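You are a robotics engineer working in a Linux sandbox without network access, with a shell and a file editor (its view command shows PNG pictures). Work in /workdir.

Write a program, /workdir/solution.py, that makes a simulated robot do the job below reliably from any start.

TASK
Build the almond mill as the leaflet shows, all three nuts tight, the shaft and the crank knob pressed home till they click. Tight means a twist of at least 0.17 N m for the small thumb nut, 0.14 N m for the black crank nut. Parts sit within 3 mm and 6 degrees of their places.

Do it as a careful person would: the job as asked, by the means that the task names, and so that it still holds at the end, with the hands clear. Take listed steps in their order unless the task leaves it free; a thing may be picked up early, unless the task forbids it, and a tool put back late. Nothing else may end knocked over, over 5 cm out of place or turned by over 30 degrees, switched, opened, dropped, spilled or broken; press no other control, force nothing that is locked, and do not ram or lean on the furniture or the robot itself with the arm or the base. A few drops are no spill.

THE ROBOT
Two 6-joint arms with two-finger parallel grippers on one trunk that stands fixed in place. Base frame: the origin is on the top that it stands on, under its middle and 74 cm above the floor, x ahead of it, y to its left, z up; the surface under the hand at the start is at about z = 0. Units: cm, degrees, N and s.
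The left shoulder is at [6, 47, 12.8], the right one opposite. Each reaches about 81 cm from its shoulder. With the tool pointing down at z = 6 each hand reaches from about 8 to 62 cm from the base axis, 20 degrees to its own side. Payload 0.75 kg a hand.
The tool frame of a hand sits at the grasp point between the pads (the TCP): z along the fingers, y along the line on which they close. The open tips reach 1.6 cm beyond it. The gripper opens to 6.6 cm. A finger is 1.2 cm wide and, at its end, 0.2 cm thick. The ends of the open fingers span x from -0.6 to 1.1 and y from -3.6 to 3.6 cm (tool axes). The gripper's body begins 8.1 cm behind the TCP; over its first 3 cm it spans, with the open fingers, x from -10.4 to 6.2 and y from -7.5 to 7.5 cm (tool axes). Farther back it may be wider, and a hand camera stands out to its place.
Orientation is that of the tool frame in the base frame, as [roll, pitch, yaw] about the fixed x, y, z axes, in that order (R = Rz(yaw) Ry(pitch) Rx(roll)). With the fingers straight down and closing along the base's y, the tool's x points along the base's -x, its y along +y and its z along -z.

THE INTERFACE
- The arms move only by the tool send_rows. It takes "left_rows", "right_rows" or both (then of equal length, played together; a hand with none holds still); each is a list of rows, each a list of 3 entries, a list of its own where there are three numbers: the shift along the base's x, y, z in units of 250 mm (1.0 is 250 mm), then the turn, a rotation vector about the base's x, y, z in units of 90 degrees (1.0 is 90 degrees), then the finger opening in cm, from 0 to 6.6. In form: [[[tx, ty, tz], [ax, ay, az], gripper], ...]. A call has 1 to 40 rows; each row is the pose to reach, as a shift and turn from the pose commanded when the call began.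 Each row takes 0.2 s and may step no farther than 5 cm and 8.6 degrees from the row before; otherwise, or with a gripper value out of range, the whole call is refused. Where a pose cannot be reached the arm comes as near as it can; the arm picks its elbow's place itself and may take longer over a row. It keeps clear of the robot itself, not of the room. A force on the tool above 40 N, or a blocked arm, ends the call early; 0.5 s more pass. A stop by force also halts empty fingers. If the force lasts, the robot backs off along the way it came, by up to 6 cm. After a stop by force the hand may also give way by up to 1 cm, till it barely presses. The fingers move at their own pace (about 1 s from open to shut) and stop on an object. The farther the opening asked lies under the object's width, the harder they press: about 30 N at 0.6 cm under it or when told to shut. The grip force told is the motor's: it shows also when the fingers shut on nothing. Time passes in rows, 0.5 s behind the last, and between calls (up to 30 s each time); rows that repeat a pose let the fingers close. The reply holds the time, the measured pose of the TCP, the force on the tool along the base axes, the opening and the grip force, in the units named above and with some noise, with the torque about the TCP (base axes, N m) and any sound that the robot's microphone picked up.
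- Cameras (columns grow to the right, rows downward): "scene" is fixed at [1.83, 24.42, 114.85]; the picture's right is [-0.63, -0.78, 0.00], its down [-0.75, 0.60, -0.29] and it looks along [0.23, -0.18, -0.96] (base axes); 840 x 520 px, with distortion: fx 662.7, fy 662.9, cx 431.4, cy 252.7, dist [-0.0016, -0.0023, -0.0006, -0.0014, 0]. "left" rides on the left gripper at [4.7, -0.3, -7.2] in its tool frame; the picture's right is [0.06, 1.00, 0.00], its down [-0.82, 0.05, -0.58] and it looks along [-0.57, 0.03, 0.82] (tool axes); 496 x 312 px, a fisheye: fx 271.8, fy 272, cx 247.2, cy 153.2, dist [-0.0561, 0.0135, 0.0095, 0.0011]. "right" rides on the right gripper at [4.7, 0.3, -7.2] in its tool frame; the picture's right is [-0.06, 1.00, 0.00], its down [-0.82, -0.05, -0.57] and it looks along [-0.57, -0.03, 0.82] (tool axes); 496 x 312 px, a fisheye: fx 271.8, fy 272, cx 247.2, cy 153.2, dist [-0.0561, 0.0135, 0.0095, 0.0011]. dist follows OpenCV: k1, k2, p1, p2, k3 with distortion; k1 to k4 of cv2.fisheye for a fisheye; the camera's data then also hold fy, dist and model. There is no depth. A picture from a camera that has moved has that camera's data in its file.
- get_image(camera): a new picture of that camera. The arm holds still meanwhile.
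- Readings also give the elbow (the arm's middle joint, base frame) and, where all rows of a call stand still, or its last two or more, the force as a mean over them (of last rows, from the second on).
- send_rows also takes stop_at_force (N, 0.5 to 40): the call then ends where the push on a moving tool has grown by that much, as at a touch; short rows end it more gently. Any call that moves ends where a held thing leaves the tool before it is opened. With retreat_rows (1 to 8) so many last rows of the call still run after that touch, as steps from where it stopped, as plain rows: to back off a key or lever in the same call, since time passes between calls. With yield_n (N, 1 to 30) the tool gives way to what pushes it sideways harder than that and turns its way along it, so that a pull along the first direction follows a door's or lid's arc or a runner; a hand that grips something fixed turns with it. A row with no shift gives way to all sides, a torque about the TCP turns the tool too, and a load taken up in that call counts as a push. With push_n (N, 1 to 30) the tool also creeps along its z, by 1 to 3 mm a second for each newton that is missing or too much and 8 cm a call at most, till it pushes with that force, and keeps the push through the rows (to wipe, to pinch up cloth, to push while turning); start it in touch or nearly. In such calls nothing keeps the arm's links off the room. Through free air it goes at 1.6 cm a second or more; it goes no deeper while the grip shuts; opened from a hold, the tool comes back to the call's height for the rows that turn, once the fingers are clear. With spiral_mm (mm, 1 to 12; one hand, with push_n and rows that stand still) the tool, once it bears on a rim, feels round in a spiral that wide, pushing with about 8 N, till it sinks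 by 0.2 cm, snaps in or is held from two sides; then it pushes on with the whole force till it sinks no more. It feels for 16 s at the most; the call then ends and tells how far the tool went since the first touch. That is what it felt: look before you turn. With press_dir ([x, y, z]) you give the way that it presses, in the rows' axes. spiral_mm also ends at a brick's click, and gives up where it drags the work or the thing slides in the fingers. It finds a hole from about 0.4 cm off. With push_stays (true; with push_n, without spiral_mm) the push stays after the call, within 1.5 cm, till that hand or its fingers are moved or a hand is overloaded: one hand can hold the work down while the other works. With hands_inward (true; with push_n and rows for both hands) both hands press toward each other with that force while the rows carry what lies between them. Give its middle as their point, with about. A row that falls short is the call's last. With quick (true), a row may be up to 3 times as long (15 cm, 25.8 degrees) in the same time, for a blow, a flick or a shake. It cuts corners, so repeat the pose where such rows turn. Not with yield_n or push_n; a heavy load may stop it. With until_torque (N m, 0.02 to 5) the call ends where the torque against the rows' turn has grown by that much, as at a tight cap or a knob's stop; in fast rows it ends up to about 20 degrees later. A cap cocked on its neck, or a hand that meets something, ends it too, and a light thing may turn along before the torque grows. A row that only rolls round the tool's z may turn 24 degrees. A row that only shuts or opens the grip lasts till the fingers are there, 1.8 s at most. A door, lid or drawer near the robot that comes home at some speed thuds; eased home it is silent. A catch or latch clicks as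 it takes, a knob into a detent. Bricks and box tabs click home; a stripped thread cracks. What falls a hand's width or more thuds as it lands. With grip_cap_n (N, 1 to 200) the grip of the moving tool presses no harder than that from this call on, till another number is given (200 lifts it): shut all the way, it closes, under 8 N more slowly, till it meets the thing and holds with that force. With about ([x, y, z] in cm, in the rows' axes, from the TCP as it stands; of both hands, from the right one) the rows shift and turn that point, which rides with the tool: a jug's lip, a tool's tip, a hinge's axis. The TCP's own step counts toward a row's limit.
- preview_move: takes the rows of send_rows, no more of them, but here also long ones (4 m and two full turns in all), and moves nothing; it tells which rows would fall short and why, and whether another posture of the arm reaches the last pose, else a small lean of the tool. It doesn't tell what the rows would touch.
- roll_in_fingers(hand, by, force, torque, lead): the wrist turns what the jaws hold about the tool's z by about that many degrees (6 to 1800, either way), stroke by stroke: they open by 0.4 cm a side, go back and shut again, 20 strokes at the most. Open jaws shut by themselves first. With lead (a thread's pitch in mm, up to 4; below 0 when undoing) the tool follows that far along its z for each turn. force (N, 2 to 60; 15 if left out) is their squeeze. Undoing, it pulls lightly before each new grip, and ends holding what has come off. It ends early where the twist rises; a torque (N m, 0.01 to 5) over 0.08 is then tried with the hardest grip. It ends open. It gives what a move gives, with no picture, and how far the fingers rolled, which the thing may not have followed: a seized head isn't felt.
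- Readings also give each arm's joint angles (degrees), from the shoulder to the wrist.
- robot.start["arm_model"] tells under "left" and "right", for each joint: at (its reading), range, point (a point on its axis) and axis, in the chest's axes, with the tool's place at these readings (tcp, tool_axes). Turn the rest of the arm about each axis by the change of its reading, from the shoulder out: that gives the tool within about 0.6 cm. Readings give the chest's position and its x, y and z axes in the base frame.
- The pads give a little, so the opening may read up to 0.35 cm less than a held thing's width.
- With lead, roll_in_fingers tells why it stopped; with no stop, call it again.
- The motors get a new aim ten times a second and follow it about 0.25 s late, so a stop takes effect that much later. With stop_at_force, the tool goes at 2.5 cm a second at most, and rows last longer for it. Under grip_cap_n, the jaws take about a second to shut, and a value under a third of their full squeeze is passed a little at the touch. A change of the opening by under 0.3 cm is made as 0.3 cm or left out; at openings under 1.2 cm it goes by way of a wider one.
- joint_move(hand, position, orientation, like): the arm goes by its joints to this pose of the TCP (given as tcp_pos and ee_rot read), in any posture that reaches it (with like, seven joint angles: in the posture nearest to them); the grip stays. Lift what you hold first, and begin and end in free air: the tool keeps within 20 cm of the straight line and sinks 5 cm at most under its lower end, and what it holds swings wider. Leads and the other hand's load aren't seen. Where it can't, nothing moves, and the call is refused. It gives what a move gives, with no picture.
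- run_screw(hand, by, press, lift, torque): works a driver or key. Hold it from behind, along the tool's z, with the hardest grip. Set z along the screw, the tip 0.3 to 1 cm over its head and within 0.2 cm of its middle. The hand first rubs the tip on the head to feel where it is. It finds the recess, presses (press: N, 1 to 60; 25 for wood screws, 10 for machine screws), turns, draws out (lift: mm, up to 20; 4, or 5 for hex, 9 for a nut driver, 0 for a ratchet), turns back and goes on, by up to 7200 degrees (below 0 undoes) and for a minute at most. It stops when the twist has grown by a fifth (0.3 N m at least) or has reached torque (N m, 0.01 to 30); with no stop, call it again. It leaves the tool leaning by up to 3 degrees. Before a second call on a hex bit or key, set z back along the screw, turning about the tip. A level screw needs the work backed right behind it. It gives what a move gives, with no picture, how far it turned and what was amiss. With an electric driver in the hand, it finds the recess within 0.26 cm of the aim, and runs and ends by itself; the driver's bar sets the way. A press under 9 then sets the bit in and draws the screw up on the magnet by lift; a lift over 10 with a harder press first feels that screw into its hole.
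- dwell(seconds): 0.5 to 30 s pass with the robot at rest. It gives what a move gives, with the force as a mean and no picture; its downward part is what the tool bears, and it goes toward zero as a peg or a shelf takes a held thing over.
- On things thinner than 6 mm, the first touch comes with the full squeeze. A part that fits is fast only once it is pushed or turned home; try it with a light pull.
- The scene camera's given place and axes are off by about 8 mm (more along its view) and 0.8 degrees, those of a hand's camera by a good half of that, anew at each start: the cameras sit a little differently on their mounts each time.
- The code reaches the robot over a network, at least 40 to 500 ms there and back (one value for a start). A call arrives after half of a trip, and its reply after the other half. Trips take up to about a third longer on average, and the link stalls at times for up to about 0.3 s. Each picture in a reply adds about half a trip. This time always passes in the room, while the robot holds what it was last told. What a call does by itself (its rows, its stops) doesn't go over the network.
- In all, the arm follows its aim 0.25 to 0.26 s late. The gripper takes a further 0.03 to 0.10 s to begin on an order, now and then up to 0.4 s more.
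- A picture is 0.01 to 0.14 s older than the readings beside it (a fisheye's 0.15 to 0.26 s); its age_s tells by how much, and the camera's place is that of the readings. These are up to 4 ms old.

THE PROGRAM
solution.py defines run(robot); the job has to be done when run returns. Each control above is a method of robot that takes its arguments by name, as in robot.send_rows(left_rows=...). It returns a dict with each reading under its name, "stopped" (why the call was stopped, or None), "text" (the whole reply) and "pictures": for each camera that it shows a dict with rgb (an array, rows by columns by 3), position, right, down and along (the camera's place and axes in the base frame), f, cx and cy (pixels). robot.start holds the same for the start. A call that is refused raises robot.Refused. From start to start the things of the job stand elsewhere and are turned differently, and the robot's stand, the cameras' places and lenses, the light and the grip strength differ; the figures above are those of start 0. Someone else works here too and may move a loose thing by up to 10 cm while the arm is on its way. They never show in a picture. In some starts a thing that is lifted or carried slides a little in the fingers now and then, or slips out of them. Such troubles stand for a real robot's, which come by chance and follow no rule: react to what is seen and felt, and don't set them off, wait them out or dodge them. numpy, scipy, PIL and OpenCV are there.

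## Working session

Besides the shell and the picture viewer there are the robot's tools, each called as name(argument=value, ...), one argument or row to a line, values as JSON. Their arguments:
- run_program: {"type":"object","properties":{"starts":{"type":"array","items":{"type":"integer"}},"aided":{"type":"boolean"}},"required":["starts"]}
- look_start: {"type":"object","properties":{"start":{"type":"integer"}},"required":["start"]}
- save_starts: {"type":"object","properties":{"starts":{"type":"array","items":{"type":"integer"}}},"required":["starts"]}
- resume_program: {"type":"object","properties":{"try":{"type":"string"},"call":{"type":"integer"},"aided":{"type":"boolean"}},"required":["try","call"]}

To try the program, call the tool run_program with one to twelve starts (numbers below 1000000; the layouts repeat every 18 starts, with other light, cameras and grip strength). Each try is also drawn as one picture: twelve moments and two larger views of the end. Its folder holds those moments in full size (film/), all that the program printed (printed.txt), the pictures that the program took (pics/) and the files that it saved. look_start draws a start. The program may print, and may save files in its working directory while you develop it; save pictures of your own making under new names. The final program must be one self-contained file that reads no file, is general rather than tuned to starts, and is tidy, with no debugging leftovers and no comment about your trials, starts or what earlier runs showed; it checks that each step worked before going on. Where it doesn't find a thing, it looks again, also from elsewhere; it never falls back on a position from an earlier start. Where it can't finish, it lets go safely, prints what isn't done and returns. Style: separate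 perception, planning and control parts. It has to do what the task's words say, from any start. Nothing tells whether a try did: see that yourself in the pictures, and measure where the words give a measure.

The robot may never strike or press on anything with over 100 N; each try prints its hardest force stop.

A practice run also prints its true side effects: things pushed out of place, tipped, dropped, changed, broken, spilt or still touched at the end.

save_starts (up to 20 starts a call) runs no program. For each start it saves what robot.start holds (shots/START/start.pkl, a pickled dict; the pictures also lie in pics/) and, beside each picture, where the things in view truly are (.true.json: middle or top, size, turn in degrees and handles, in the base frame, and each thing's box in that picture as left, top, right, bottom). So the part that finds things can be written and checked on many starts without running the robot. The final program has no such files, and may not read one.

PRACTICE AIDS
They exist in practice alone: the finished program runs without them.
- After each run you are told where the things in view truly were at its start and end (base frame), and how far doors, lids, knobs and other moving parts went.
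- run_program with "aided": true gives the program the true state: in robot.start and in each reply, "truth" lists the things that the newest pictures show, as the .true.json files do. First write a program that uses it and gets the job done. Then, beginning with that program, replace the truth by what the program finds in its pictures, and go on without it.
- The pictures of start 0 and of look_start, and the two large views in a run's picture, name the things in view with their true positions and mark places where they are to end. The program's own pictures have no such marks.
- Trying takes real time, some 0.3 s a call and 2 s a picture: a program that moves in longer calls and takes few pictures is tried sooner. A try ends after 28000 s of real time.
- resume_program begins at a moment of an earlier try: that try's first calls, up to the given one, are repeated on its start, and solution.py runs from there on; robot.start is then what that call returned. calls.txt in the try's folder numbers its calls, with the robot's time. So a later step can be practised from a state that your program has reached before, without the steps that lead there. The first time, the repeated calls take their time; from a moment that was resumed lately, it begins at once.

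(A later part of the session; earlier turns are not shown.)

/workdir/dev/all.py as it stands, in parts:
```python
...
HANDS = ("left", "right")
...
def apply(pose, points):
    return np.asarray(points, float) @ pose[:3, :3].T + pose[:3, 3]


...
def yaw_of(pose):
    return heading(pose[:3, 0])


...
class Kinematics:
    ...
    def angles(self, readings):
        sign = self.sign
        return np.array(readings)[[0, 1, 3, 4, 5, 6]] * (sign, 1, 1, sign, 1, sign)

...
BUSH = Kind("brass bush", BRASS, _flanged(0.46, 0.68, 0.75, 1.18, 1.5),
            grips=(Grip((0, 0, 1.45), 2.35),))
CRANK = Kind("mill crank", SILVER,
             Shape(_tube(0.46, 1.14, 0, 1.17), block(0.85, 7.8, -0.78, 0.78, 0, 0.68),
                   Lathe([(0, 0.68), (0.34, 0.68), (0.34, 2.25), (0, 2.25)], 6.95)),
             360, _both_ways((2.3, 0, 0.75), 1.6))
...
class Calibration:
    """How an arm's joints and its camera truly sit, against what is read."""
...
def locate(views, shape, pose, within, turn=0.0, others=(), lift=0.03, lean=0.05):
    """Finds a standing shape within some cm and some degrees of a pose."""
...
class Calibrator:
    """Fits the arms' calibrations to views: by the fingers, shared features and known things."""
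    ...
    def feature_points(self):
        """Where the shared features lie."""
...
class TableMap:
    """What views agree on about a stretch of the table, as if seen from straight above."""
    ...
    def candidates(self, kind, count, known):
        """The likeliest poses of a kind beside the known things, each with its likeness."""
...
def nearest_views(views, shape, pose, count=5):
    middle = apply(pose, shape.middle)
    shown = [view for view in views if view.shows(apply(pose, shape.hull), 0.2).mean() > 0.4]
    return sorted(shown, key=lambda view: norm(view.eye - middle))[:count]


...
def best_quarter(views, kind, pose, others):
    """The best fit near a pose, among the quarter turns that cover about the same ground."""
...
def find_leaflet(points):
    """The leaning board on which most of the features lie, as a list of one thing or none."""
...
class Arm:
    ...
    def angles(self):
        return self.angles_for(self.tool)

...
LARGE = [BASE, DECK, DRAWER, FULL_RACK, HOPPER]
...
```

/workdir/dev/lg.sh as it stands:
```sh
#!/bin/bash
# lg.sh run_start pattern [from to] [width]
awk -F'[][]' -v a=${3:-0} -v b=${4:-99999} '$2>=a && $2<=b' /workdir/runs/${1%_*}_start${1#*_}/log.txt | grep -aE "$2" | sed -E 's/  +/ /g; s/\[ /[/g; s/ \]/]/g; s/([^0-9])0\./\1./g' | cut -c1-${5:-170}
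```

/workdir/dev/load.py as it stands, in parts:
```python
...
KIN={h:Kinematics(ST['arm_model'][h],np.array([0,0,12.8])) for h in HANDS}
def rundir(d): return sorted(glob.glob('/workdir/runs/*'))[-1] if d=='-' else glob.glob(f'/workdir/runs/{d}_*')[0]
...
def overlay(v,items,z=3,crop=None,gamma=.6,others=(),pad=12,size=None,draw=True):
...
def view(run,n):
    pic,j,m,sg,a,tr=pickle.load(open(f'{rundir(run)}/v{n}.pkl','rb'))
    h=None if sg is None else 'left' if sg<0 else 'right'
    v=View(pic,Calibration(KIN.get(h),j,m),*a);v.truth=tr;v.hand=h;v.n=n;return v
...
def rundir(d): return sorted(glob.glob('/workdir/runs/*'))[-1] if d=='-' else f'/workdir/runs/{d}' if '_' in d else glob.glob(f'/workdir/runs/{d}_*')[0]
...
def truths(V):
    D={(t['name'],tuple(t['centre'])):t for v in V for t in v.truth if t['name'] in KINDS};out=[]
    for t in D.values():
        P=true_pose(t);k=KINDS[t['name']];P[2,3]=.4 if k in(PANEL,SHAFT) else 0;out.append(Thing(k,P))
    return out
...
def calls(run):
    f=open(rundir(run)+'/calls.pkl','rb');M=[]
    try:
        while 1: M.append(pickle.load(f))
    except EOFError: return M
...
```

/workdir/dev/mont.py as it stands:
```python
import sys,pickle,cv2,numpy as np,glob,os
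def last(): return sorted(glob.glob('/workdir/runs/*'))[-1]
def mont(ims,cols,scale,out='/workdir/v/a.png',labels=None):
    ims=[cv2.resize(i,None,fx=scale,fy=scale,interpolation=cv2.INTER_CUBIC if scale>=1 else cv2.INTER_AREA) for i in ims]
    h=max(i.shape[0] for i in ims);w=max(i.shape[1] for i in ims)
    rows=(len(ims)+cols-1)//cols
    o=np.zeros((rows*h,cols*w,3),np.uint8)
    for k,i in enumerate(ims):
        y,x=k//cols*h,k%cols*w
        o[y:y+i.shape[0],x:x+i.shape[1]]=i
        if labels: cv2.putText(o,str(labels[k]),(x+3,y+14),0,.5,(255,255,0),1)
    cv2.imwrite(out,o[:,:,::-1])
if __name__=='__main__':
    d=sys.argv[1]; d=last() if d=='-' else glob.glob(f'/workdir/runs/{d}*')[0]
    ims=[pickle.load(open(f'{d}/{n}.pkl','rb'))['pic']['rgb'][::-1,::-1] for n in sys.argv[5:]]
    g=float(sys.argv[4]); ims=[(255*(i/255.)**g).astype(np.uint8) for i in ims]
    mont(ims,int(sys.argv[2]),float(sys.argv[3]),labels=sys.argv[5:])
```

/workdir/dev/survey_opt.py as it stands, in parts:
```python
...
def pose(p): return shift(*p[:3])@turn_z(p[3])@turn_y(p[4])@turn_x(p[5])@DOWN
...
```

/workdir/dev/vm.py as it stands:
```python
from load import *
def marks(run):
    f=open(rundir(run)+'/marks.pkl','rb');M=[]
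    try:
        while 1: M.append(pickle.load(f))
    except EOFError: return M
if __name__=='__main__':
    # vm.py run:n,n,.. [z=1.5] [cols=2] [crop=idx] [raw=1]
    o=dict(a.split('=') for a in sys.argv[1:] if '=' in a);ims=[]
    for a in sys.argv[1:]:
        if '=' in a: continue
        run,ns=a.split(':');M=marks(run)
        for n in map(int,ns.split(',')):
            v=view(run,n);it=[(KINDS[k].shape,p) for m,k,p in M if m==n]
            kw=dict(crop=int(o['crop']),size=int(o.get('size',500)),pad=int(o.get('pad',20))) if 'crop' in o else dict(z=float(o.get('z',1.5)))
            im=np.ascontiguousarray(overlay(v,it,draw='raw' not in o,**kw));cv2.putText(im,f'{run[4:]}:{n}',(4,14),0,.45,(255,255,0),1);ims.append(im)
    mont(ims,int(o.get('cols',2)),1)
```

View /workdir/v/a.png

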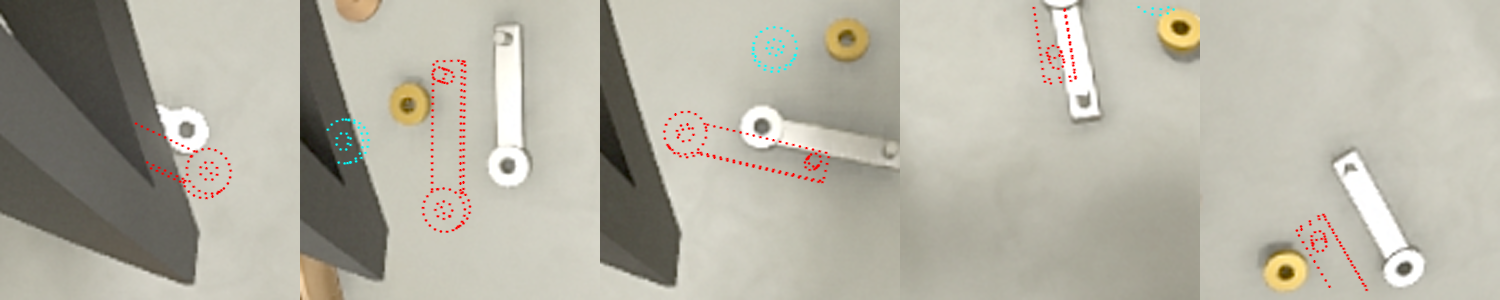

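```bash
cd /workdir/dev; cat > sv.py <<'E'
from load import *
def survey_views(run,fresh=False):
    ns=sorted(int(os.path.basename(f)[1:-4]) for f in glob.glob(rundir(run)+'/v*.pkl'))
    V=[view(run,n) for n in ns[:18]]
    cal={h:Calibration(KIN[h]) for h in HANDS}
    C=Calibrator(cal,{h:[v for v in V if v.hand==h] for h in HANDS})
    return C,cal
E
cat > t.py <<'E'
from sv import *
C,cal=survey_views('028_start24');V=C.views;T=truths(V);print(cal['right'].joints,cal['right'].mount)
cr=[t for t in T if t.kind is CRANK][0];bu=[t for t in T if t.kind is BUSH][0]
vs=nearest_views(V,*cr.body);print([v.n for v in vs])
for t in (cr,bu):
    f=locate(nearest_views(V,*t.body),*t.body,.6,3);print(t.kind.name,f.support,f.pose[:3,3],t.pose[:3,3])
scr=find_leaflet(C.feature_points())
tab=TableMap(V,scr)
known=[t for t in T if t.kind in LARGE]+scr
for k in (CRANK,BUSH):
  for l,p in tab.candidates(k,8,known):
    f=best_quarter(nearest_views(V,k.shape,p),k,p,[]);print(k.name,apply(p,k.shape.middle),round(yaw_of(p)),'like %.2f sup %.2f'%(l,f.support))
mont([overlay(v,[cr.body,bu.body],crop=0,size=300,pad=30) for v in vs],5,1)
E
python3 t.py
```

```text
[-2.65 -0.39 -0.01  6.05  1.6  -1.23] [ 0.48 -0.29  0.05  0.19  0.39  0.13]
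[34, 30, 28, 36, 38]
mill crank 0.7270186480681611 [ 17.17 -17.74  -0.01] [ 17.32 -18.02   0.  ]
brass bush 0.6860665351257441 [ 21.78 -12.96  -0.01] [ 21.8 -13.1   0. ]
mill crank [ 19.5  -15.5    1.12] 44 like 0.99 sup 0.51
mill crank [13.75 31.5   1.12] 180 like 0.94 sup 0.43
mill crank [ 25.5  -11.75   1.12] 16 like 1.00 sup 0.42
mill crank [46.25  9.75  1.12] 84 like 0.94 sup 0.46
mill crank [32.25 -9.75  1.12] 12 like 0.82 sup 0.35
mill crank [43.75  3.5   1.12] 56 like 0.85 sup 0.43
mill crank [17.75 22.25  1.12] 8 like 1.00 sup 0.33
mill crank [ 40.5  -42.     1.12] 0 like 0.85 sup 0.30
brass bush [ 21.75 -13.     0.75] 0 like 0.90 sup 0.69
brass bush [10.   31.75  0.75] 0 like 0.73 sup 0.62
brass bush [17.5  31.25  0.75] 0 like 0.71 sup 0.53
brass bush [48.5  -8.75  0.75] 0 like 0.39 sup 0.57
brass bush [ 17.25 -18.     0.75] 0 like 0.05 sup 0.74
brass bush [13.75 21.    0.75] 0 like 0.05 sup 0.53
brass bush [ 29.25 -10.25   0.75] 0 like 0.66 sup 0.33
brass bush [ 22.75 -38.     0.75] 0 like 0.44 sup 0.32
```

View /workdir/v/a.png

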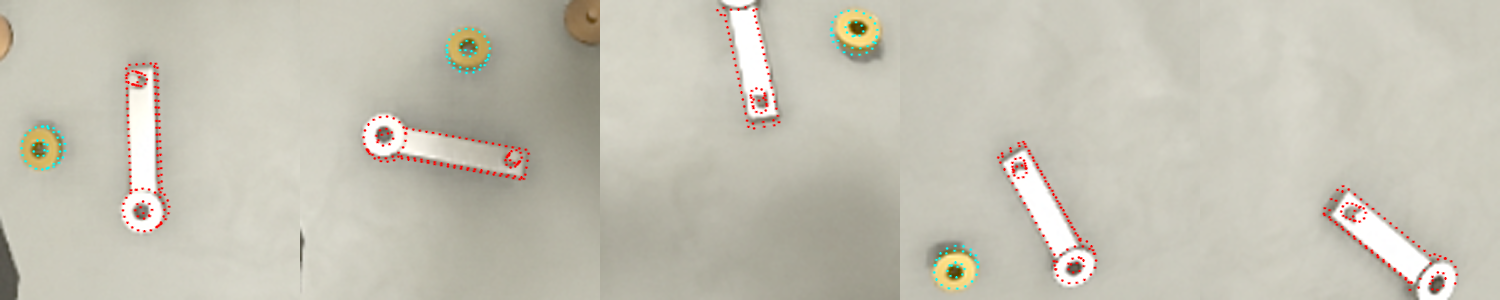

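```bash
cd /workdir/dev; ./lg.sh 028_19 '^\[[0-9]+\] (cal)' 0 50 ; ./lg.sh 028_19 '^\[[0-9]+\] [A-Z=]' 228 290 200 | head -30; echo;  ./lg.sh 028_19 '^\[[0-9]+\] [A-Z=]' 795 905 200 | head -50
```

```text
[40] cal left [.75 .22 .1 .59 .8 .2] [-.01 .14 .02 -.14 .58 -.48]
[40] cal right [.55 -.21 -.02 1.77 -3. -2.51] [-.14 -.19 .03 .08 .19 .29]
[229] BOTTOM [.06 .03 -.18 -.03]
[236] TRACK mill base sup .58 80 [-.08 .03 .05] [. .01 .5] [27.88 13.24 4.65] yaw -73.3 tilt .5 ([27.8, 12.8, 4.5], -75.0, 0)
[236] PLACED green deck plate sup .71 1594 [.12 .11 -.07] [.14 -.07 -.62] [27.9 13.25 7.75] yaw -73.3 tilt .5 ([27.8, 12.8, 7.7], 105.0, 0)
[236] CHECKPOINT 5 cpu 51 07:04:44
[236] ===== small thumb nut left cost .0 tilt 0 spot False
[240] TRACK green deck plate sup .82 601 [.12 -.08 -.02] [-.06 -.09 -.52] [28.02 13.17 7.73] yaw -73.8 tilt .4 ([27.8, 12.8, 7.7], 105.0, 0)
[242] SEEN small thumb nut 1 sup .16 106 [-.42 -.52 -.] [7.68 14.56 .74] yaw -90.0 tilt .0 ([8.2, 22.7, .8], 97.0, 0)
[242] SETBACK the small thumb nut is not where it should be
[245] ===== small thumb nut left cost .0 tilt 0 spot False
[249] TRACK green deck plate sup .82 570 [.01 .03 -.02] [-.02 -.02 -.09] [28.02 13.2 7.71] yaw -73.9 tilt .4 ([27.8, 12.8, 7.7], 105.0, 0)
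[251] SEEN small thumb nut 1 sup .62 105 [.05 .08 -.] [33.53 28.14 .72] yaw -30.0 tilt .0 ([33.6, 27.7, .8], 126.0, 0)
[257] SEEN small thumb nut 2 sup .73 239 [-. -.02 -.11] [33.53 28.12 .61] yaw -30.0 tilt .0 ([33.6, 27.7, .8], 126.0, 0)
[257] RIVAL brass bush .57
[260] GRIPPED small thumb nut w 2.37 sup .68 114 moved [-. .01 -.] d [. . .03]
[261] SETBACK the left arm was stopped: stopped in row 5 (left hand): the held thing left the tool; the commanded pose is now the measured one
[268] FOUND small thumb nut [33.49 27.71 .75] yaw -.0 tilt .0 ([33.5, 27.2, .8], 131.0, 0)
[268] ===== small thumb nut left cost .0 tilt 0 spot False
[272] TRACK green deck plate sup .83 577 [-.01 -.01 -.01] [-.02 -.04 .01] [28.01 13.19 7.7] yaw -73.9 tilt .4 ([27.8, 12.8, 7.7], 105.0, 0)
[274] SEEN small thumb nut 1 sup .57 106 [.02 .01 -.] [33.51 27.72 .75] yaw -30.0 tilt .0 ([33.5, 27.2, .8], 131.0, 0)
[280] SEEN small thumb nut 2 sup .74 237 [-.02 -.04 -.17] [33.49 27.68 .58] yaw -30.0 tilt .0 ([33.5, 27.2, .8], 131.0, 0)
[280] RIVAL brass bush .54
[283] GRIPPED small thumb nut w 2.34 sup .68 100 moved [-. .04 -.] d [-.02 .03 .22]
[286] HELD small thumb nut w 2.34 sup [.63 .64 .65] took 0 same [-. -. .] slid .03 swung 1.2 [34.64 9.34 12.09] yaw -59.1 tilt .5 ([34.3, 8.8, 12.2], 103.0, 0)
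[290] TAP True h -.46 [-.05 -. -.13] bear .4

[796] HELD copper hopper w .34 sup [.15 .26 .22] took 1 same [-. .01 .] slid 2.40 swung -12.4 [15.77 -5.93 2.23] yaw 74.9 tilt .2 ([14.7, -6.1, 3.6], 85.0, 16)
[803] ===== copper hopper left cost .1 tilt 0 spot False
[808] TRACK green deck plate sup .72 352 [-. -.02 .03] [.11 -.03 .22] [28.03 13.16 7.69] yaw -73.8 tilt .2 ([27.8, 12.8, 7.7], 105.0, 0)
[810] SEEN copper hopper 1 sup .75 530 [-.2 -.17 .01] [15.8 -6.16 2.41] yaw 60.0 tilt .1 ([15.2, -6.2, 2.4], 85.0, 0)
[816] SEEN copper hopper 2 sup .86 1060 [-.09 .11 .18] [15.71 -6.05 2.58] yaw 60.0 tilt .2 ([15.2, -6.2, 2.4], 85.0, 0)
[819] GRIPPED copper hopper w .43 sup .30 487 moved [.07 -. -.] d [-. -.1 -.1]
[819] SETBACK the copper hopper is not where it should be
[827] FOUND copper hopper [15.95 -5.6 2.38] yaw -.0 tilt .0 ([15.4, -5.9, 2.4], 91.0, 0)
[827] ===== copper hopper left cost .1 tilt 0 spot False
[832] TRACK green deck plate sup .72 534 [-.04 . .] [.04 -.09 .05] [27.99 13.16 7.69] yaw -73.8 tilt .2 ([27.8, 12.8, 7.7], 105.0, 0)
[834] SEEN copper hopper 1 sup .58 508 [-.21 -.33 .] [15.75 -5.93 2.38] yaw -45.0 tilt .0 ([15.4, -5.9, 2.4], 91.0, 0)
[840] SEEN copper hopper 2 sup .83 1001 [.2 .25 .21] [15.95 -5.68 2.59] yaw -45.0 tilt .1 ([15.4, -5.9, 2.4], 91.0, 0)
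[843] GRIPPED copper hopper w .7 sup .78 468 moved [.13 -.1 -.] d [.05 .23 -.41]
[843] SETBACK the copper hopper is not where it should be
[851] FOUND copper hopper [15.77 -5.57 2.38] yaw -.0 tilt .0 ([15.2, -5.8, 2.4], 89.0, 0)
[851] ===== copper hopper left cost .1 tilt 0 spot False
[856] TRACK green deck plate sup .73 527 [. .02 .03] [.04 -.06 -.11] [27.99 13.18 7.72] yaw -73.9 tilt .3 ([27.8, 12.8, 7.7], 105.0, 0)
[858] SEEN copper hopper 1 sup .58 532 [-.17 -.33 .] [15.6 -5.9 2.38] yaw -45.0 tilt .0 ([15.2, -5.8, 2.4], 89.0, 0)
[864] SEEN copper hopper 2 sup .83 1017 [.16 .24 .23] [15.77 -5.65 2.61] yaw -45.0 tilt .1 ([15.2, -5.8, 2.4], 89.0, 0)
[867] GRIPPED copper hopper w .58 sup .77 465 moved [-.01 -.24 -.] d [.12 .12 -.24]
[870] HELD copper hopper w .43 sup [.15 .24 .16] took 1 same [-. . .] slid 1.97 swung -10.6 [28.03 13.03 21.13] yaw -43.9 tilt .4 ([28.1, 12.9, 22.0], 91.0, 15)
[875] TAP True h -.47 [-. .11 -.03] bear 3.4
[876] HELD copper hopper w .42 sup [.3 .44 .25] took 1 same [-.01 .01 .01] slid .63 swung -8.9 [28.1 13.28 11.12] yaw -43.9 tilt 1.1 ([27.9, 12.9, 11.3], 90.0, 3)
[877] STUCK [-. .11 -.03 .53] ([27.9, 12.9, 11.3], 90.0, 3)
[882] TRACK green deck plate sup .43 449 [-.01 -.04 .01] [.01 -.04 -.05] [27.98 13.14 7.73] yaw -74.0 tilt .5 ([27.8, 12.8, 7.7], 105.0, 0)
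[882] TRACK green deck plate sup .43 449 [-.01 -.04 .01] [.01 -.04 -.05] [27.98 13.14 7.73] yaw -74.0 tilt .5 ([27.8, 12.8, 7.7], 105.0, 0)
[884] HELD copper hopper w .4 sup [.18 .27 .21] took 1 same [. .02 .01] slid .94 swung -5.8 [28.16 13.21 22.28] yaw -43.8 tilt .4 ([28.0, 12.9, 22.9], 91.0, 10)
[889] TAP True h -.62 [. .05 .18] bear -.2
[890] HELD copper hopper w .3 sup [.34 .51 .33] took 1 same [-. -.12 -.04] slid -.25 swung 5.0 [28.06 13.19 11.85] yaw -43.6 tilt .8 ([27.8, 12.7, 11.8], 90.0, 2)
[891] STUCK [. .05 .18 .38] ([27.8, 12.7, 11.8], 90.0, 2)
[896] TRACK green deck plate sup .44 458 [.06 -.05 -.04] [.06 -.02 .03] [28.05 13.13 7.68] yaw -73.9 tilt .5 ([27.8, 12.8, 7.7], 105.0, 0)
[896] TRACK green deck plate sup .44 458 [.06 -.05 -.04] [.06 -.02 .03] [28.05 13.13 7.68] yaw -73.9 tilt .5 ([27.8, 12.8, 7.7], 105.0, 0)
[898] HELD copper hopper w .3 sup [.57 .58 .65] took 2 same [-.01 . .01] slid .03 swung -.9 [28.13 13.17 23.37] yaw -44.2 tilt .6 ([27.7, 12.7, 23.3], 90.0, 2)
[903] TAP True h -.60 [. .01 .01] bear -1.1
[904] HELD copper hopper w .3 sup [.54 .58 .55] took 0 same [.02 .01 .01] slid .05 swung .7 [28. 13.2 11.61] yaw -44.1 tilt .3 ([27.7, 12.7, 11.6], 90.0, 2)
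```

```bash
cd /workdir/dev; for s in 028_19 028_21 028_22 028_24 026_21 026_38; do ./lg.sh $s '(==|SEEN|GRIPPED|HELD|PLACED) copper hopper' | cut -c1-175| sed 's/copper hopper//'; done | grep -v "SEEN  1" | tail -42; python3 vm.py 028_start19:816,819,867,870 028_start21:878,881 z=1 cols=3
```

```text
[854] GRIPPED  w .48 sup .72 469 moved [.06 -.05 -.01] d [.02 -.04 -.07]
[857] HELD  w .41 sup [.19 .28 .25] took 1 same [. -.01 .] slid 1.45 swung -11.6 [13.77 -5.97 3.48] yaw -104.9 tilt .2 ([14.0, -6.3, 4.2], -17.0, 10)
[865] =====  left cost .3 tilt 0 spot False
[878] SEEN  2 sup .85 1005 [-.01 -.09 -.13] [13.87 -6.18 2.27] yaw -45.0 tilt .1 ([13.8, -6.2, 2.4], -17.0, 0)
[881] GRIPPED  w .29 sup .71 447 moved [.18 .01 -.01] d [.04 -.04 .07]
[884] HELD  w .29 sup [.39 .63 .47] took 1 same [-.02 .04 .01] slid .28 swung -5.0 [29.3 5.94 22.65] yaw 16.8 tilt 1.1 ([29.3, 5.9, 22.9], 45.0, 2)
[890] HELD  w .29 sup [.7 .79 .72] took 1 same [-.01 -.01 -.01] slid -.08 swung -.5 [29.29 6.12 11.42] yaw 17.2 tilt .9 ([29.3, 6.0, 11.6], 45.0, 2)
[898] HELD  w .29 sup [.69 .65 .75] took 0 same [-.02 .04 .02] slid .06 swung -.7 [29.22 5.91 23.12] yaw 17.0 tilt .8 ([29.2, 5.8, 23.3], 45.0, 2)
[904] HELD  w .29 sup [.85 .84 .86] took 0 same [-.01 -.02 -.01] slid -.05 swung -.2 [29.29 6.08 11.46] yaw 17.0 tilt .8 ([29.3, 6.0, 11.7], 45.0, 2)
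[913] PLACED  sup .87 779 [-.13 .08 .01] [-.7 .49 .] [29.36 6.09 11.09] yaw 17.1 tilt .0 ([29.3, 6.0, 11.2], 45.0, 0)
[839] =====  right cost .0 tilt 0 spot [14. -6.]
[848] SEEN  2 sup .81 1054 [.01 .04 -.04] [39.56 -19.58 2.45] yaw -150.0 tilt .0 ([39.4, -19.5, 2.4], 31.0, 0)
[851] GRIPPED  w .3 sup .74 463 moved [.07 -.02 -.01] d [.16 . .08]
[854] HELD  w .3 sup [.54 .74 .51] took 1 same [-.01 -.07 .04] slid .18 swung .1 [13.99 -5.96 4.63] yaw -104.9 tilt .3 ([14.0, -5.9, 4.5], 77.0, 1)
[862] =====  left cost .3 tilt 0 spot False
[875] SEEN  2 sup .82 1050 [.04 .08 .18] [13.96 -5.78 2.59] yaw -45.0 tilt .1 ([14.0, -5.8, 2.4], 77.0, 0)
[878] GRIPPED  w .49 sup .73 538 moved [-.05 .12 .] d [-.09 .18 -.3]
[881] HELD  w .33 sup [.17 .29 .22] took 1 same [-.01 . -.] slid 2.20 swung -14.2 [27.98 5.54 20.88] yaw 16.0 tilt .1 ([27.8, 6.0, 21.8], 140.0, 16)
[895] HELD  w .3 sup [.54 .55 .56] took 0 same [-. -.01 .] slid .00 swung 1.2 [27.79 5.94 11.7] yaw 16.3 tilt .7 ([28.0, 5.4, 11.2], 139.0, 1)
[903] PLACED  sup .87 803 [.06 -.21 .22] [-.04 -.14 .] [27.91 5.72 11.12] yaw 17.2 tilt 3.5 ([28.0, 5.4, 11.2], 140.0, 0)
[939] =====  right cost .0 tilt 0 spot [16. -4.]
[948] SEEN  2 sup .81 974 [-.02 .05 .11] [45.93 -23.4 2.65] yaw -150.0 tilt .1 ([46.3, -23.3, 2.4], 165.0, 0)
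[951] GRIPPED  w .46 sup .86 552 moved [.06 -.17 .] d [.01 -.12 -.05]
[954] HELD  w .38 sup [.22 .33 .26] took 1 same [. -.01 .] slid 1.30 swung -6.0 [15.83 -4. 3.37] yaw -105.2 tilt .6 ([16.2, -4.2, 4.1], -150.0, 9)
[964] =====  left cost .2 tilt 0 spot False
[977] SEEN  2 sup .85 982 [-.02 -.06 -.08] [16.24 -4.39 2.32] yaw -60.0 tilt .1 ([16.3, -4.2, 2.4], -151.0, 0)
[980] GRIPPED  w .43 sup .83 456 moved [.27 .03 -.01] d [.24 .06 -.02]
[983] HELD  w .26 sup [.46 .84 .47] took 1 same [.02 .01 .02] slid .24 swung .8 [32.84 9.48 22.71] yaw -.5 tilt .3 ([32.7, 9.8, 22.8], -93.0, 1)
[989] HELD  w .26 sup [.84 .84 .84] took 0 same [.01 -.01 -.] slid -.01 swung -.1 [32.82 9.53 11.43] yaw .1 tilt .3 ([32.8, 9.8, 11.5], -93.0, 1)
[998] PLACED  sup .79 771 [-.1 .05 .08] [.07 .01 -.] [32.82 9.5 11.02] yaw .5 tilt .0 ([32.7, 9.8, 11.2], -93.0, 0)
[128] =====  right cost .0 tilt 0 spot [14. -6.]
[131] SEEN  sup .86 [-.02 -.06 -.] [45.54 -16.32 2.42] yaw .0 tilt .0 ([45.5, -16.3, 2.4], -90.0, 0)
[139] GRIPPED  w .27 sup .69 471 moved [-.01 .03 -.] d [-.14 .04 .08] rot [-.18 -.23 -.17]
[142] HELD  w .27 sup [.69 .72 .68] 467 same [-.01 -.11 .03] slid .18 swung -.2 [14.05 -5.88 5.35] yaw 45.1 tilt .5 ([14.1, -5.8, 5.1], -45.0, 2)
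[149] =====  left cost .1 tilt 0 spot False
[156] SEEN  sup .78 [.07 -.01 -.] [14.07 -6.01 2.4] yaw 45.0 tilt .0 ([14.1, -6.0, 2.4], -47.0, 0)
[165] GRIPPED  w .3 sup .82 368 moved [.28 -.01 .] d [. .02 .26] rot [-.16 -.41 -.13]
[168] HELD  w .3 sup [.78 .79 .78] 367 same [-.01 .03 .01] slid .10 swung -.0 [34.72 10.09 23.27] yaw 90.6 tilt .6 ([35.0, 10.1, 23.2], -5.0, 1)
[188] HELD  w .3 sup [.64 .68 .64] 349 same [-.03 .05 .02] slid .14 swung -.4 [34.44 9.98 13.46] yaw 90.7 tilt 1.0 ([34.6, 10.0, 13.4], -5.0, 1)
[196] HELD  w .3 sup [.57 .69 .56] 350 same [-.03 .05 .02] slid .15 swung -.3 [34.64 9.86 11.47] yaw 90.6 tilt .4 ([34.9, 9.9, 11.5], -5.0, 1)
[206] HELD  w .3 sup [.72 .72 .72] 351 same [-.01 .01 .01] slid .00 swung .0 [34.32 10.15 11.5] yaw 90.4 tilt .5 ([34.5, 10.2, 11.6], -5.0, 1)
[215] PLACED  sup .79 520 [-.19 -.05 .06] [.85 .21 .] [34.38 10. 11.23] yaw -89.5 tilt .3 ([34.6, 10.1, 11.2], -5.0, 0)
```

```bash
cd /workdir/dev; ./lg.sh 028_19 '^\[[0-9]+\] [A-Z=]' 1005 1115 190 | grep -v "TRACK\|MOUTH" | head -32; echo;  ./lg.sh 028_21 '^\[[0-9]+\] [A-Z=]' 1090 1135 200 | head -30
```

```text
[1006] BOTTOM [-.02 .03 -.18 .1]
[1013] PLACED brass bush sup .74 169 [.04 .08 .15] [-.51 -1.54 -.] [28.02 13.17 14.32] yaw -58.5 tilt 7.9 ([27.8, 12.7, 14.5], 35.0, 0)
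[1013] CHECKPOINT 14 cpu 88 07:23:09
[1013] ===== mill crank right cost .2 tilt 0 spot [15.14 -2.78]
[1016] SEEN mill crank 1 sup .58 295 [.06 -.12 -.] [24.69 -15.57 1.13] yaw -73.9 tilt .0 ([24.0, -15.9, 1.1], -75.0, 0)
[1022] SEEN mill crank 2 sup .72 576 [-.01 .02 .03] [24.65 -15.56 1.16] yaw -74.4 tilt .0 ([24.0, -15.9, 1.1], -75.0, 0)
[1025] GRIPPED mill crank w 1.54 sup .77 193 moved [. -.02 .] d [-.07 -.03 -.22]
[1028] HELD mill crank w 1.54 sup [.7 .72 .75] took 0 same [. -. .] slid .01 swung .7 [15.68 -5.82 3.57] yaw -74.8 tilt .1 ([15.1, -6.1, 3.6], -76.0, 0)
[1036] ===== mill crank left cost .1 tilt 0 spot False
[1043] SEEN mill crank 1 sup .68 258 [-.11 -.31 -.] [15.89 -6.31 1.12] yaw -74.9 tilt .0 ([15.4, -6.4, 1.1], -76.0, 0)
[1049] SEEN mill crank 2 sup .64 614 [.05 .04 .2] [15.94 -6.27 1.32] yaw -74.9 tilt .0 ([15.4, -6.4, 1.1], -76.0, 0)
[1052] GRIPPED mill crank w 1.52 sup .19 358 moved [-. -.08 .] d [.03 .76 -.17]
[1052] SETBACK the mill crank is not where it should be
[1060] FOUND mill crank [15.26 -6.47 1.14] yaw -75.0 tilt .0 ([14.6, -6.7, 1.1], -76.0, 0)
[1060] ===== mill crank left cost .2 tilt 0 spot False
[1067] SEEN mill crank 1 sup .60 266 [-.16 -.12 .] [15.08 -6.59 1.14] yaw -75.2 tilt .0 ([14.6, -6.7, 1.1], -76.0, 0)
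[1073] SEEN mill crank 2 sup .64 616 [.05 .01 .16] [15.13 -6.59 1.3] yaw -75.2 tilt .0 ([14.6, -6.7, 1.1], -76.0, 0)
[1076] GRIPPED mill crank w 1.54 sup .17 356 moved [-. -.09 .] d [.03 .78 -.13]
[1076] SETBACK the mill crank is not where it should be
[1084] FOUND mill crank [14.4 -6.82 1.12] yaw -75.5 tilt .0 ([13.8, -7.0, 1.1], -77.0, 0)
[1084] ===== mill crank left cost .2 tilt 0 spot False
[1091] SEEN mill crank 1 sup .66 265 [-.14 -.07 -.] [14.23 -6.9 1.12] yaw -75.9 tilt .0 ([13.8, -7.0, 1.1], -77.0, 0)
[1097] SEEN mill crank 2 sup .62 610 [.03 .01 .17] [14.29 -6.89 1.29] yaw -75.4 tilt .0 ([13.8, -7.0, 1.1], -77.0, 0)
[1100] GRIPPED mill crank w 1.54 sup .18 352 moved [-. -.06 .] d [-.05 .73 -.11]
[1100] SETBACK the mill crank is not where it should be
[1108] FOUND mill crank [13.6 -6.83 1.12] yaw -75.2 tilt .0 ([13.0, -7.2, 1.1], -77.0, 0)
[1108] ===== mill crank left cost .2 tilt 0 spot False
[1108] SETBACK the robot refused send_rows: row 1 steps farther than a row can; nothing moved
[1109] ===== mill crank left cost .2 tilt 0 spot False
[1109] SETBACK the robot refused send_rows: row 1 steps farther than a row can; nothing moved
[1110] GIVEUP the robot refused send_rows: row 1 steps farther than a row can; nothing moved

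[1094] ===== mill crank left cost .8 tilt 0 spot False
[1099] TRACK green deck plate sup .78 130 [-.05 .07 .11] [.1 .14 -.9] [29.3 6.19 7.76] yaw -164.5 tilt .0 ([29.4, 6.0, 7.7], -164.0, 0)
[1099] MOUTH sup .42 303 [.01 -.02 -.02] [. . -.]
[1101] SEEN mill crank 1 sup .61 262 [-.01 -.04 -.] [14.02 -6.05 1.12] yaw -115.1 tilt .0 ([14.0, -6.1, 1.1], -116.0, 0)
[1107] SEEN mill crank 2 sup .66 604 [.02 -.02 -.09] [14.03 -6.06 1.03] yaw -115.4 tilt .0 ([14.0, -6.1, 1.1], -116.0, 0)
[1110] GRIPPED mill crank w 1.53 sup .69 317 moved [.01 -.09 -.] d [-.13 -. -.04]
[1113] HELD mill crank w 1.53 sup [.64 .64 .65] took 0 same [. -.02 .] slid .04 swung .6 [25.6 6.35 26.29] yaw -169.1 tilt 3.3 ([25.7, 6.3, 26.3], -170.0, 3)
[1121] TAP True h -.68 [.07 -.04 -.09] bear -.9
[1122] HELD mill crank w 1.53 sup [.74 .73 .73] took 0 same [. -.01 .] slid .08 swung .8 [26.06 5.09 19.31] yaw -162.1 tilt 1.6 ([26.1, 5.0, 19.4], -163.0, 2)
[1127] BOTTOM [.07 .01 -.17 -.83]
[1129] SETBACK the robot refused send_rows: row 1 steps farther than a row can; nothing moved
```

```bash
cd /workdir/dev; ./lg.sh 028_19 . 1043 1052 150 | head -22; ./lg.sh 028_21 . 1111 1131 150 | head -36; cat > t.py <<'E'
from load import *
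for run,ns in (('028_start19',(1042,1044,1045,1046,1047,1048,1050,1107)),('028_start21',(1100,1106,1112,1114,1116,1119,1121,1127,1128,1129))):
  for n,c,k,r,o in calls(run):
    if n in ns and o:
        h='left' if 'left_rows' in k else 'right'
        print(run[-2:],n,'order',o[0][-1],'read',KIN[h].angles(r[h+'_joint angles']), 'bias',o[1])
print(KIN['left'].limits)
E
python3 t.py
```

```text
[1043] SEEN mill crank 1 sup .68 258 [-.11 -.31 -.] [15.89 -6.31 1.12] yaw -74.9 tilt .0 ([15.4, -6.4, 1.1], -76.0, 0)
[1044] . send l 17 t 1617.1 [14.79, -5.89, 4.95] F [-.3, .1, 2.5] Tz -.01 w 6.58 .1
[1045] . send l 1 t 1617.9 [14.81, -5.93, 3.92] F [-.2, -1.1, 2.5] Tz -.05 w 3.18 .1
[1046] . send l 3 t 1619.2 [14.76, -5.96, 2.9] F [.1, -.7, 2.5] Tz -.02 w 3.18 .1
[1046] go .90 lag -.01 bear .5 miss [-.09 -.08 .05] err [. . . .]
[1047] . send l 3 t 1620.4 [14.95, -5.95, 2.38] F [.3, -1.6, 2.3] Tz -.09 w 3.18 .1
[1047] go .45 lag -.08 bear .3 miss [-.05 .12 .] err [-.05 -.05 .03 -.01]
[1048] . send l 3 t 1621.7 [14.82, -6.02, 2.08] F [.8, -.4, 7.2] Tz -.04 w 3.17 .1
[1048] go .00 lag .07 bear 4.9 miss [-.02 -.04 .12] err [-.07 -. .03 -.03]
[1049] SEEN mill crank 2 sup .64 614 [.05 .04 .2] [15.94 -6.27 1.32] yaw -74.9 tilt .0 ([15.4, -6.4, 1.1], -76.0, 0)
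[1050] . send l 2 {'grip_cap_n': 200} t 1623.5 [14.08, -6.22, 2.05] F [.3, -7.3, 7.7] Tz -.09 w 1.54 30.1
[1051] . send l 1 t 1624.3 [14.08, -6.22, 2.05] F [-.6, -7.9, 7.6] Tz -.05 w 1.52 29.8
[1052] GRIPPED mill crank w 1.52 sup .19 358 moved [-. -.08 .] d [.03 .76 -.17]
[1052] SETBACK the mill crank is not where it should be
[1111] . send l 5 t 1937.2 [14.02, -5.48, 4.56] F [-.1, -3.3, -4.6] Tz .08 w 1.53 26.4
[1111] go 3.50 lag -.53 bear -6.3 miss [-.06 -.08 .05] err [. . . .]
[1112] . send l 17 t 1941.4 [26.43, 6.12, 26.85] F [-5.9, 10.7, -8.0] Tz .11 w 1.53 26.3
[1113] HELD mill crank w 1.53 sup [.64 .64 .65] took 0 same [. -.02 .] slid .04 swung .6 [25.6 6.35 26.29] yaw -169.1 tilt 3.3 ([25.7, 6.3, 26.3], -17
[1114] . send l 3 t 1943.9 [27.01, 5.02, 24.13] F [6.1, -12.9, 4.0] Tz -.11 w 1.53 26.3
[1115] . send l 5 t 1945.8 [26.76, 4.57, 26.2] F [6.6, -12.5, 5.3] Tz -.08 w 1.53 26.2
[1115] go 4.53 lag 5.35 bear -1.1 miss [.08 .21 -.18] err [. . . .]
[1116] . send l 3 t 1947.2 [26.85, 4.57, 25.43] F [4.4, -8.4, 3.3] Tz -.06 w 1.53 26.0
[1116] go 4.08 lag 4.91 bear -1.7 miss [.01 .24 -.27] err [. . . .]
[1117] . send l 3 t 1948.6 [26.9, 4.81, 21.51] F [3.1, -6.7, 2.6] Tz -.05 w 1.53 25.5
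[1117] go 3.63 lag .79 bear -.6 miss [.02 .09 -.16] err [.01 .14 -.16 2.89]
[1118] . send l 3 t 1950.1 [26.84, 4.94, 21.16] F [.4, -1.7, .6] Tz -.08 w 1.53 25.9
[1118] go 2.98 lag 1.03 bear -1.4 miss [.05 -.03 -.16] err [.01 .17 -.22 3.18]
[1119] . send l 3 t 1951.5 [26.77, 5.05, 20.78] F [-3.4, 9.1, -4.5] Tz -.11 w 1.53 26.0
[1119] go 2.68 lag .89 bear -4.6 miss [.1 -.15 -.15] err [.01 .17 -.22 3.18]
[1120] . send l 3 t 1953.0 [26.75, 5.0, 20.45] F [3.8, -6.0, 2.2] Tz -.09 w 1.53 26.1
[1120] go 2.38 lag .81 bear -.7 miss [.14 -.12 -.16] err [.01 .17 -.22 3.18]
[1121] . send l 3 t 1954.4 [26.85, 4.94, 19.94] F [5.4, -8.5, 2.3] Tz -.07 w 1.53 25.9
[1121] go 2.08 lag .52 bear -.9 miss [.07 -.04 -.09] err [.01 .17 -.22 3.18]
[1121] TAP True h -.68 [.07 -.04 -.09] bear -.9
[1122] HELD mill crank w 1.53 sup [.74 .73 .73] took 0 same [. -.01 .] slid .08 swung .8 [26.06 5.09 19.31] yaw -162.1 tilt 1.6 ([26.1, 5.0, 19.4], -1
[1123] . send l 3 t 1956.9 [26.89, 4.94, 19.06] F [7.2, -10.7, 3.3] Tz -.07 w 1.53 26.6
[1123] go 1.18 lag .40 bear -.1 miss [.01 .01 -.09] err [.01 .17 -.22 3.18]
[1124] . send l 3 t 1958.3 [26.92, 4.97, 18.17] F [1.3, -1.3, -3.2] Tz -.15 w 1.53 26.3
[1124] go .28 lag .26 bear -5.1 miss [. .01 -.13] err [.01 .17 -.22 3.18]
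[1125] . send l 3 t 1959.8 [26.94, 4.96, 17.76] F [5.6, -7.3, 3.0] Tz -.14 w 1.53 26.0
[1125] go -.02 lag .09 bear .3 miss [-.01 .03 -.24] err [.01 .17 -.22 3.18]
[1126] . send l 3 t 1961.2 [26.91, 4.98, 17.14] F [6.1, -12.0, 2.3] Tz -.13 w 1.53 26.2
[1126] go -.32 lag -.33 bear -.7 miss [.02 .02 -.2] err [.01 .17 -.22 3.18]
[1127] . send l 3 t 1962.7 [26.91, 4.96, 16.99] F [4.0, -7.1, 2.8] Tz -.11 w 1.53 26.1
[1127] go -.62 lag -.21 bear .4 miss [.03 .03 -.13] err [.01 .17 -.22 3.18]
[1127] BOTTOM [.07 .01 -.17 -.83]
[1128] . send l 1 t 1963.7 [26.93, 4.93, 16.98] F [.9, -2.5, -.5] Tz .05 w 1.53 26.2
[1129] . send l 2 t 1965.2 [26.94, 4.86, 16.98] F [2.3, -5.8, 1.7] Tz .07 w 2.53 .0
[1129] SETBACK the robot refused send_rows: row 1 steps farther than a row can; nothing moved
[1130] . send l 2 t 1966.9 [26.94, 4.86, 16.88] F [3.9, -8.2, 2.8] Tz .02 w 3.72 .2
19 1042 order [-80.4   38.8   61.72  -0.56  77.61  70.57] read [-80.5  39.6  61.3  -0.5  78.2  70.5] bias [ 0.    0.02  0.24  0.03 -0.16 -0.06]
19 1044 order [-80.1   40.19  62.1   -0.66  75.82  -5.14] read [-80.3  40.4  62.9  -0.7  75.5  -4.6] bias [ 0.   -0.04  0.33  0.03 -0.21 -0.07]
19 1045 order [-80.09  40.84  62.92  -0.47  74.41  -5.19] read [-80.3  41.2  63.4  -0.7  74.2  -4.6] bias [ 0.    0.03  0.23  0.03 -0.14 -0.11]
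19 1046 order [-80.44  41.51  63.86  -0.57  72.77  -5.01] read [-80.3  41.8  64.3  -0.7  72.7  -4.9] bias [ 0.    0.08  0.13  0.04 -0.07 -0.15]
19 1047 order [-80.5   41.84  64.12  -0.28  72.09  -5.13] read [-80.3  42.3  64.4  -0.2  72.2  -5. ] bias [ 0.    0.08  0.13  0.04 -0.07 -0.15]
19 1048 order [-80.47  42.17  64.36  -0.46  71.51  -5.05] read [-80.3  42.6  64.4  -0.6  71.9  -5. ] bias [ 0.    0.08  0.13  0.04 -0.07 -0.15]
19 1050 order [-80.47  42.17  64.36  -0.46  71.51  -5.05] read [-81.1  42.6  64.5  -0.8  71.6  -5.1] bias [ 0.    0.08  0.13  0.04 -0.07 -0.15]
19 1107 order [  81.78   13.5    71.07  -10.37   92.31 -115.8 ] read [ 80.1  23.9  43.6  -1.5 125.4   2.5] bias [ 0.    0.3  -0.39  0.13  0.28 -0.35]
21 1100 order [-81.87  38.54  62.73   0.57  77.16 -42.51] read [-81.8  39.1  62.4   0.7  77.9 -42.3] bias [ 0.   -0.23  0.81 -0.17 -0.58  0.24]
21 1106 order [-81.92  41.43  66.33   1.23  70.63  31.58] read [-81.8  42.1  66.    1.4  71.3  31.7] bias [ 0.   -0.14  0.75 -0.15 -0.63  0.26]
21 1112 order [-63.26  24.27  46.38   0.44 110.29 104.7 ] read [-63.8  24.6  47.6   0.8 110.  104.1] bias [ 0.   -0.14  0.75 -0.15 -0.63  0.26]
21 1114 order [-64.22  21.51  54.72   1.84 101.27  99.23] read [-64.3  23.5  54.7   2.2 101.4  99.2] bias [ 0.   -0.11  0.65 -0.17 -0.55  0.28]
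21 1116 order [-64.65  21.8   52.54   1.44 101.82  96.58] read [-64.6  23.2  52.6   1.7 101.6  96.6] bias [ 0.   -0.19  0.6  -0.21 -0.49  0.28]
21 1119 order [-64.76  21.84  62.5    2.21  94.54  96.22] read [-64.7  22.5  62.7   2.4  95.   96.3] bias [ 0.   -0.19  0.6  -0.21 -0.49  0.28]
21 1121 order [-64.91  21.07  64.39   2.59  93.21  96.05] read [-64.7  22.5  64.3   2.6  93.3  96.2] bias [ 0.   -0.19  0.6  -0.21 -0.49  0.28]
21 1127 order [-65.04  21.45  70.36   3.07  87.54  95.74] read [-64.9  22.3  70.3   3.1  87.1  95.9] bias [ 0.   -0.19  0.6  -0.21 -0.49  0.28]
21 1128 order [-64.88  21.09  70.31   2.89  86.57  96.19] read [-64.9  22.3  70.3   3.1  87.   95.9] bias [ 0.   -0.19  0.6  -0.21 -0.49  0.28]
21 1129 order [-64.88  21.09  70.31   2.89  86.57  96.19] read [-64.9  22.3  70.4   3.1  86.8  95.9] bias [ 0.   -0.19  0.6  -0.21 -0.49  0.28]
[[-175.  175.]
 [-104.   70.]
 [   2.  178.]
 [-175.  175.]
 [-105.  126.]
 [-175.  175.]]
```

```bash
cd /workdir/dev; ./lg.sh 028_20 '^\[[0-9]+\] +[A-Za-z=]' 562 596 170 | head -40; ./lg.sh 028_20 '^\[[0-9]+\] +[A-Z=p]' 596 700 170 | grep -v "JIG\|TRACK" | head -40
```

```text
[562] TRACK green deck plate sup .76 913 [.03 .02 -.03] [-.11 .02 -.14] [34.5 10.06 7.72] yaw -89.5 tilt .4 ([34.7, 10.0, 7.7], -90.0, 0)
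[564] SEEN mill shaft 1 sup .81 387 [-. .06 .] [47.52 -3.25 6.23] yaw -45.0 tilt .2 ([47.6, -3.5, 6.1], -90.0, 0)
[567] go .90 lag -.04 bear 1.4 miss [-.12 .04 -.03] err [. . . .]
[568] go .45 lag .07 bear .7 miss [-.06 -.01 .06] err [-.07 .03 -.02 -.03]
[569] go .00 lag .03 bear .4 miss [-.04 -. -.01] err [-.09 .02 . .]
[570] SEEN mill shaft 2 sup .82 772 [.01 . -.03] [47.52 -3.25 6.2] yaw -45.0 tilt .3 ([47.6, -3.5, 6.1], -90.0, 0)
[573] GRIPPED mill shaft w .68 sup .78 196 moved [. .03 -.] d [-.04 .03 .04]
[574] go 3.50 lag -.73 bear -6.4 miss [-.2 .06 -.18] err [. . . .]
[576] HELD mill shaft w .68 sup [.71 .84 .75] took 1 same [. -.01 .] slid -.20 swung -2.1 [34.66 10.19 17.22] yaw -74.1 tilt .7 None
[578] go 2.50 lag -.31 bear -.0 miss [-.29 -.03 .25] err [. . . .]
[579] go 2.05 lag -.05 bear -.2 miss [-.18 -.02 .14] err [-.17 -.02 .14 -.18]
[580] go 1.60 lag .06 bear 1.1 miss [.01 .02 .05] err [-.24 -.03 .2 -.2]
[581] go .80 lag .10 bear -.7 miss [-.16 -.04 -.14] err [-.23 -.02 .21 -.19]
[582] go .50 lag .03 bear -.3 miss [-.12 -.02 .11] err [-.23 -.02 .21 -.19]
[582] TAP True h -.72 [-.12 -.02 .11] bear -.3
[583] go .00 lag .43 bear 3.1 miss [.02 .03 .29] err [-.23 -.02 .21 -.19]
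[584] go .08 lag .43 bear -3.6 miss [. .05 .31] err [-.23 -.02 .21 -.19]
[585] go -.22 lag .64 bear 2.5 miss [.16 .04 .3] err [-.23 -.02 .21 -.19]
[586] go -.42 lag .84 bear 7.6 miss [.22 .05 .26] err [-.23 -.02 .21 -.19]
[586] JIG [.16 .05 .31 .42]
[587] go .07 lag .52 bear -4.6 miss [.1 .04 .07] err [-.23 -.02 .21 -.19]
[588] go -.23 lag .64 bear 6.2 miss [.18 .04 .18] err [-.23 -.02 .21 -.19]
[588] JIG [.12 .03 .24 .41]
[589] go .06 lag .56 bear -5.1 miss [.15 -.04 -.25] err [-.23 -.02 .21 -.19]
[590] go -.24 lag .69 bear 5.2 miss [.2 .05 .09] err [-.23 -.02 .21 -.19]
[590] JIG [.14 .04 .14 .45]
[591] go .10 lag .60 bear -5.5 miss [.22 .1 .4] err [-.23 -.02 .21 -.19]
[592] go -.20 lag .65 bear 6.2 miss [.26 .05 .11] err [-.23 -.02 .21 -.19]
[592] JIG [.2 .04 .16 .45]
[593] STUCK [.2 .04 .16 .45] None
[594] go 3.50 lag .24 bear -7.8 miss [-.06 -.05 .28] err [-.23 -.02 .21 -.19]
[600] HELD mill shaft w .68 sup [.79 .83 .83] took 0 same [. . .] slid .17 swung 2.0 [34.42 10.19 17.02] yaw -74.2 tilt .5 None
[605] TAP True h -.74 [.02 .02 -.12] bear .4
[615] STUCK [.22 .07 .18 .5] None
[622] HELD mill shaft w .68 sup [.75 .8 .83] took 0 same [. -.01 -.] slid .20 swung 2.7 [34.46 10.13 17.12] yaw -74.0 tilt .5 None
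[626] TAP True h -.51 [.05 -. .09] bear .2
[636] STUCK [.18 .03 .16 .49] None
[641] SETBACK the mill shaft does not go in
[643] HELD mill shaft w .68 sup [.66 .72 .8] took 0 same [. .01 .] slid .24 swung 2.7 [47.32 -3.1 10.98] yaw -45.2 tilt .2 ([47.4, -3.3, 10.5], -88.0, 2)
[658] ===== mill shaft left cost 4.7 tilt 35 spot False
[664] SEEN mill shaft 1 sup .78 389 [-.03 -.05 .] [47.49 -3.28 6.2] yaw -45.0 tilt .4 ([47.6, -3.5, 6.1], -87.0, 0)
[670] SEEN mill shaft 2 sup .82 779 [.01 .04 .03] [47.49 -3.25 6.23] yaw -45.0 tilt .6 ([47.6, -3.5, 6.1], -87.0, 0)
[673] GRIPPED mill shaft w .68 sup .72 170 moved [. -.02 .] d [-.28 .05 -.19]
[676] HELD mill shaft w .68 sup [.67 .85 .78] took 1 same [. -.02 .] slid -.14 swung -1.6 [34.61 10.13 17.07] yaw -74.2 tilt .3 None
[680] TAP False h -.02 [.16 .05 .11] bear 6.0
[684] TAP True h -.73 [.07 .05 -.08] bear .4
[685] BOTTOM [.17 .05 -.04 .4]
[686] press 7 [34.36 10.51 13.03] bear 5.6
[687] press 10 [34.37 10.54 13.01] bear 8.4
[688] press 13 [34.33 10.51 12.9] bear 10.6
[696] PLACED mill shaft sup .70 551 [-.02 -.01 .03] [.04 .05 .] [34.46 10.1 12.76] yaw -74.2 tilt .3 None
[696] CHECKPOINT 8 cpu 63 07:17:04
[696] ===== cone burr right cost 2.3 tilt -35 spot [16. -6.]
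[699] SEEN cone burr 1 sup .61 129 [.02 -.11 .] [62.01 -15.41 1.07] yaw -135.0 tilt .0 ([62.0, -15.7, 1.1], -97.0, 0)
```

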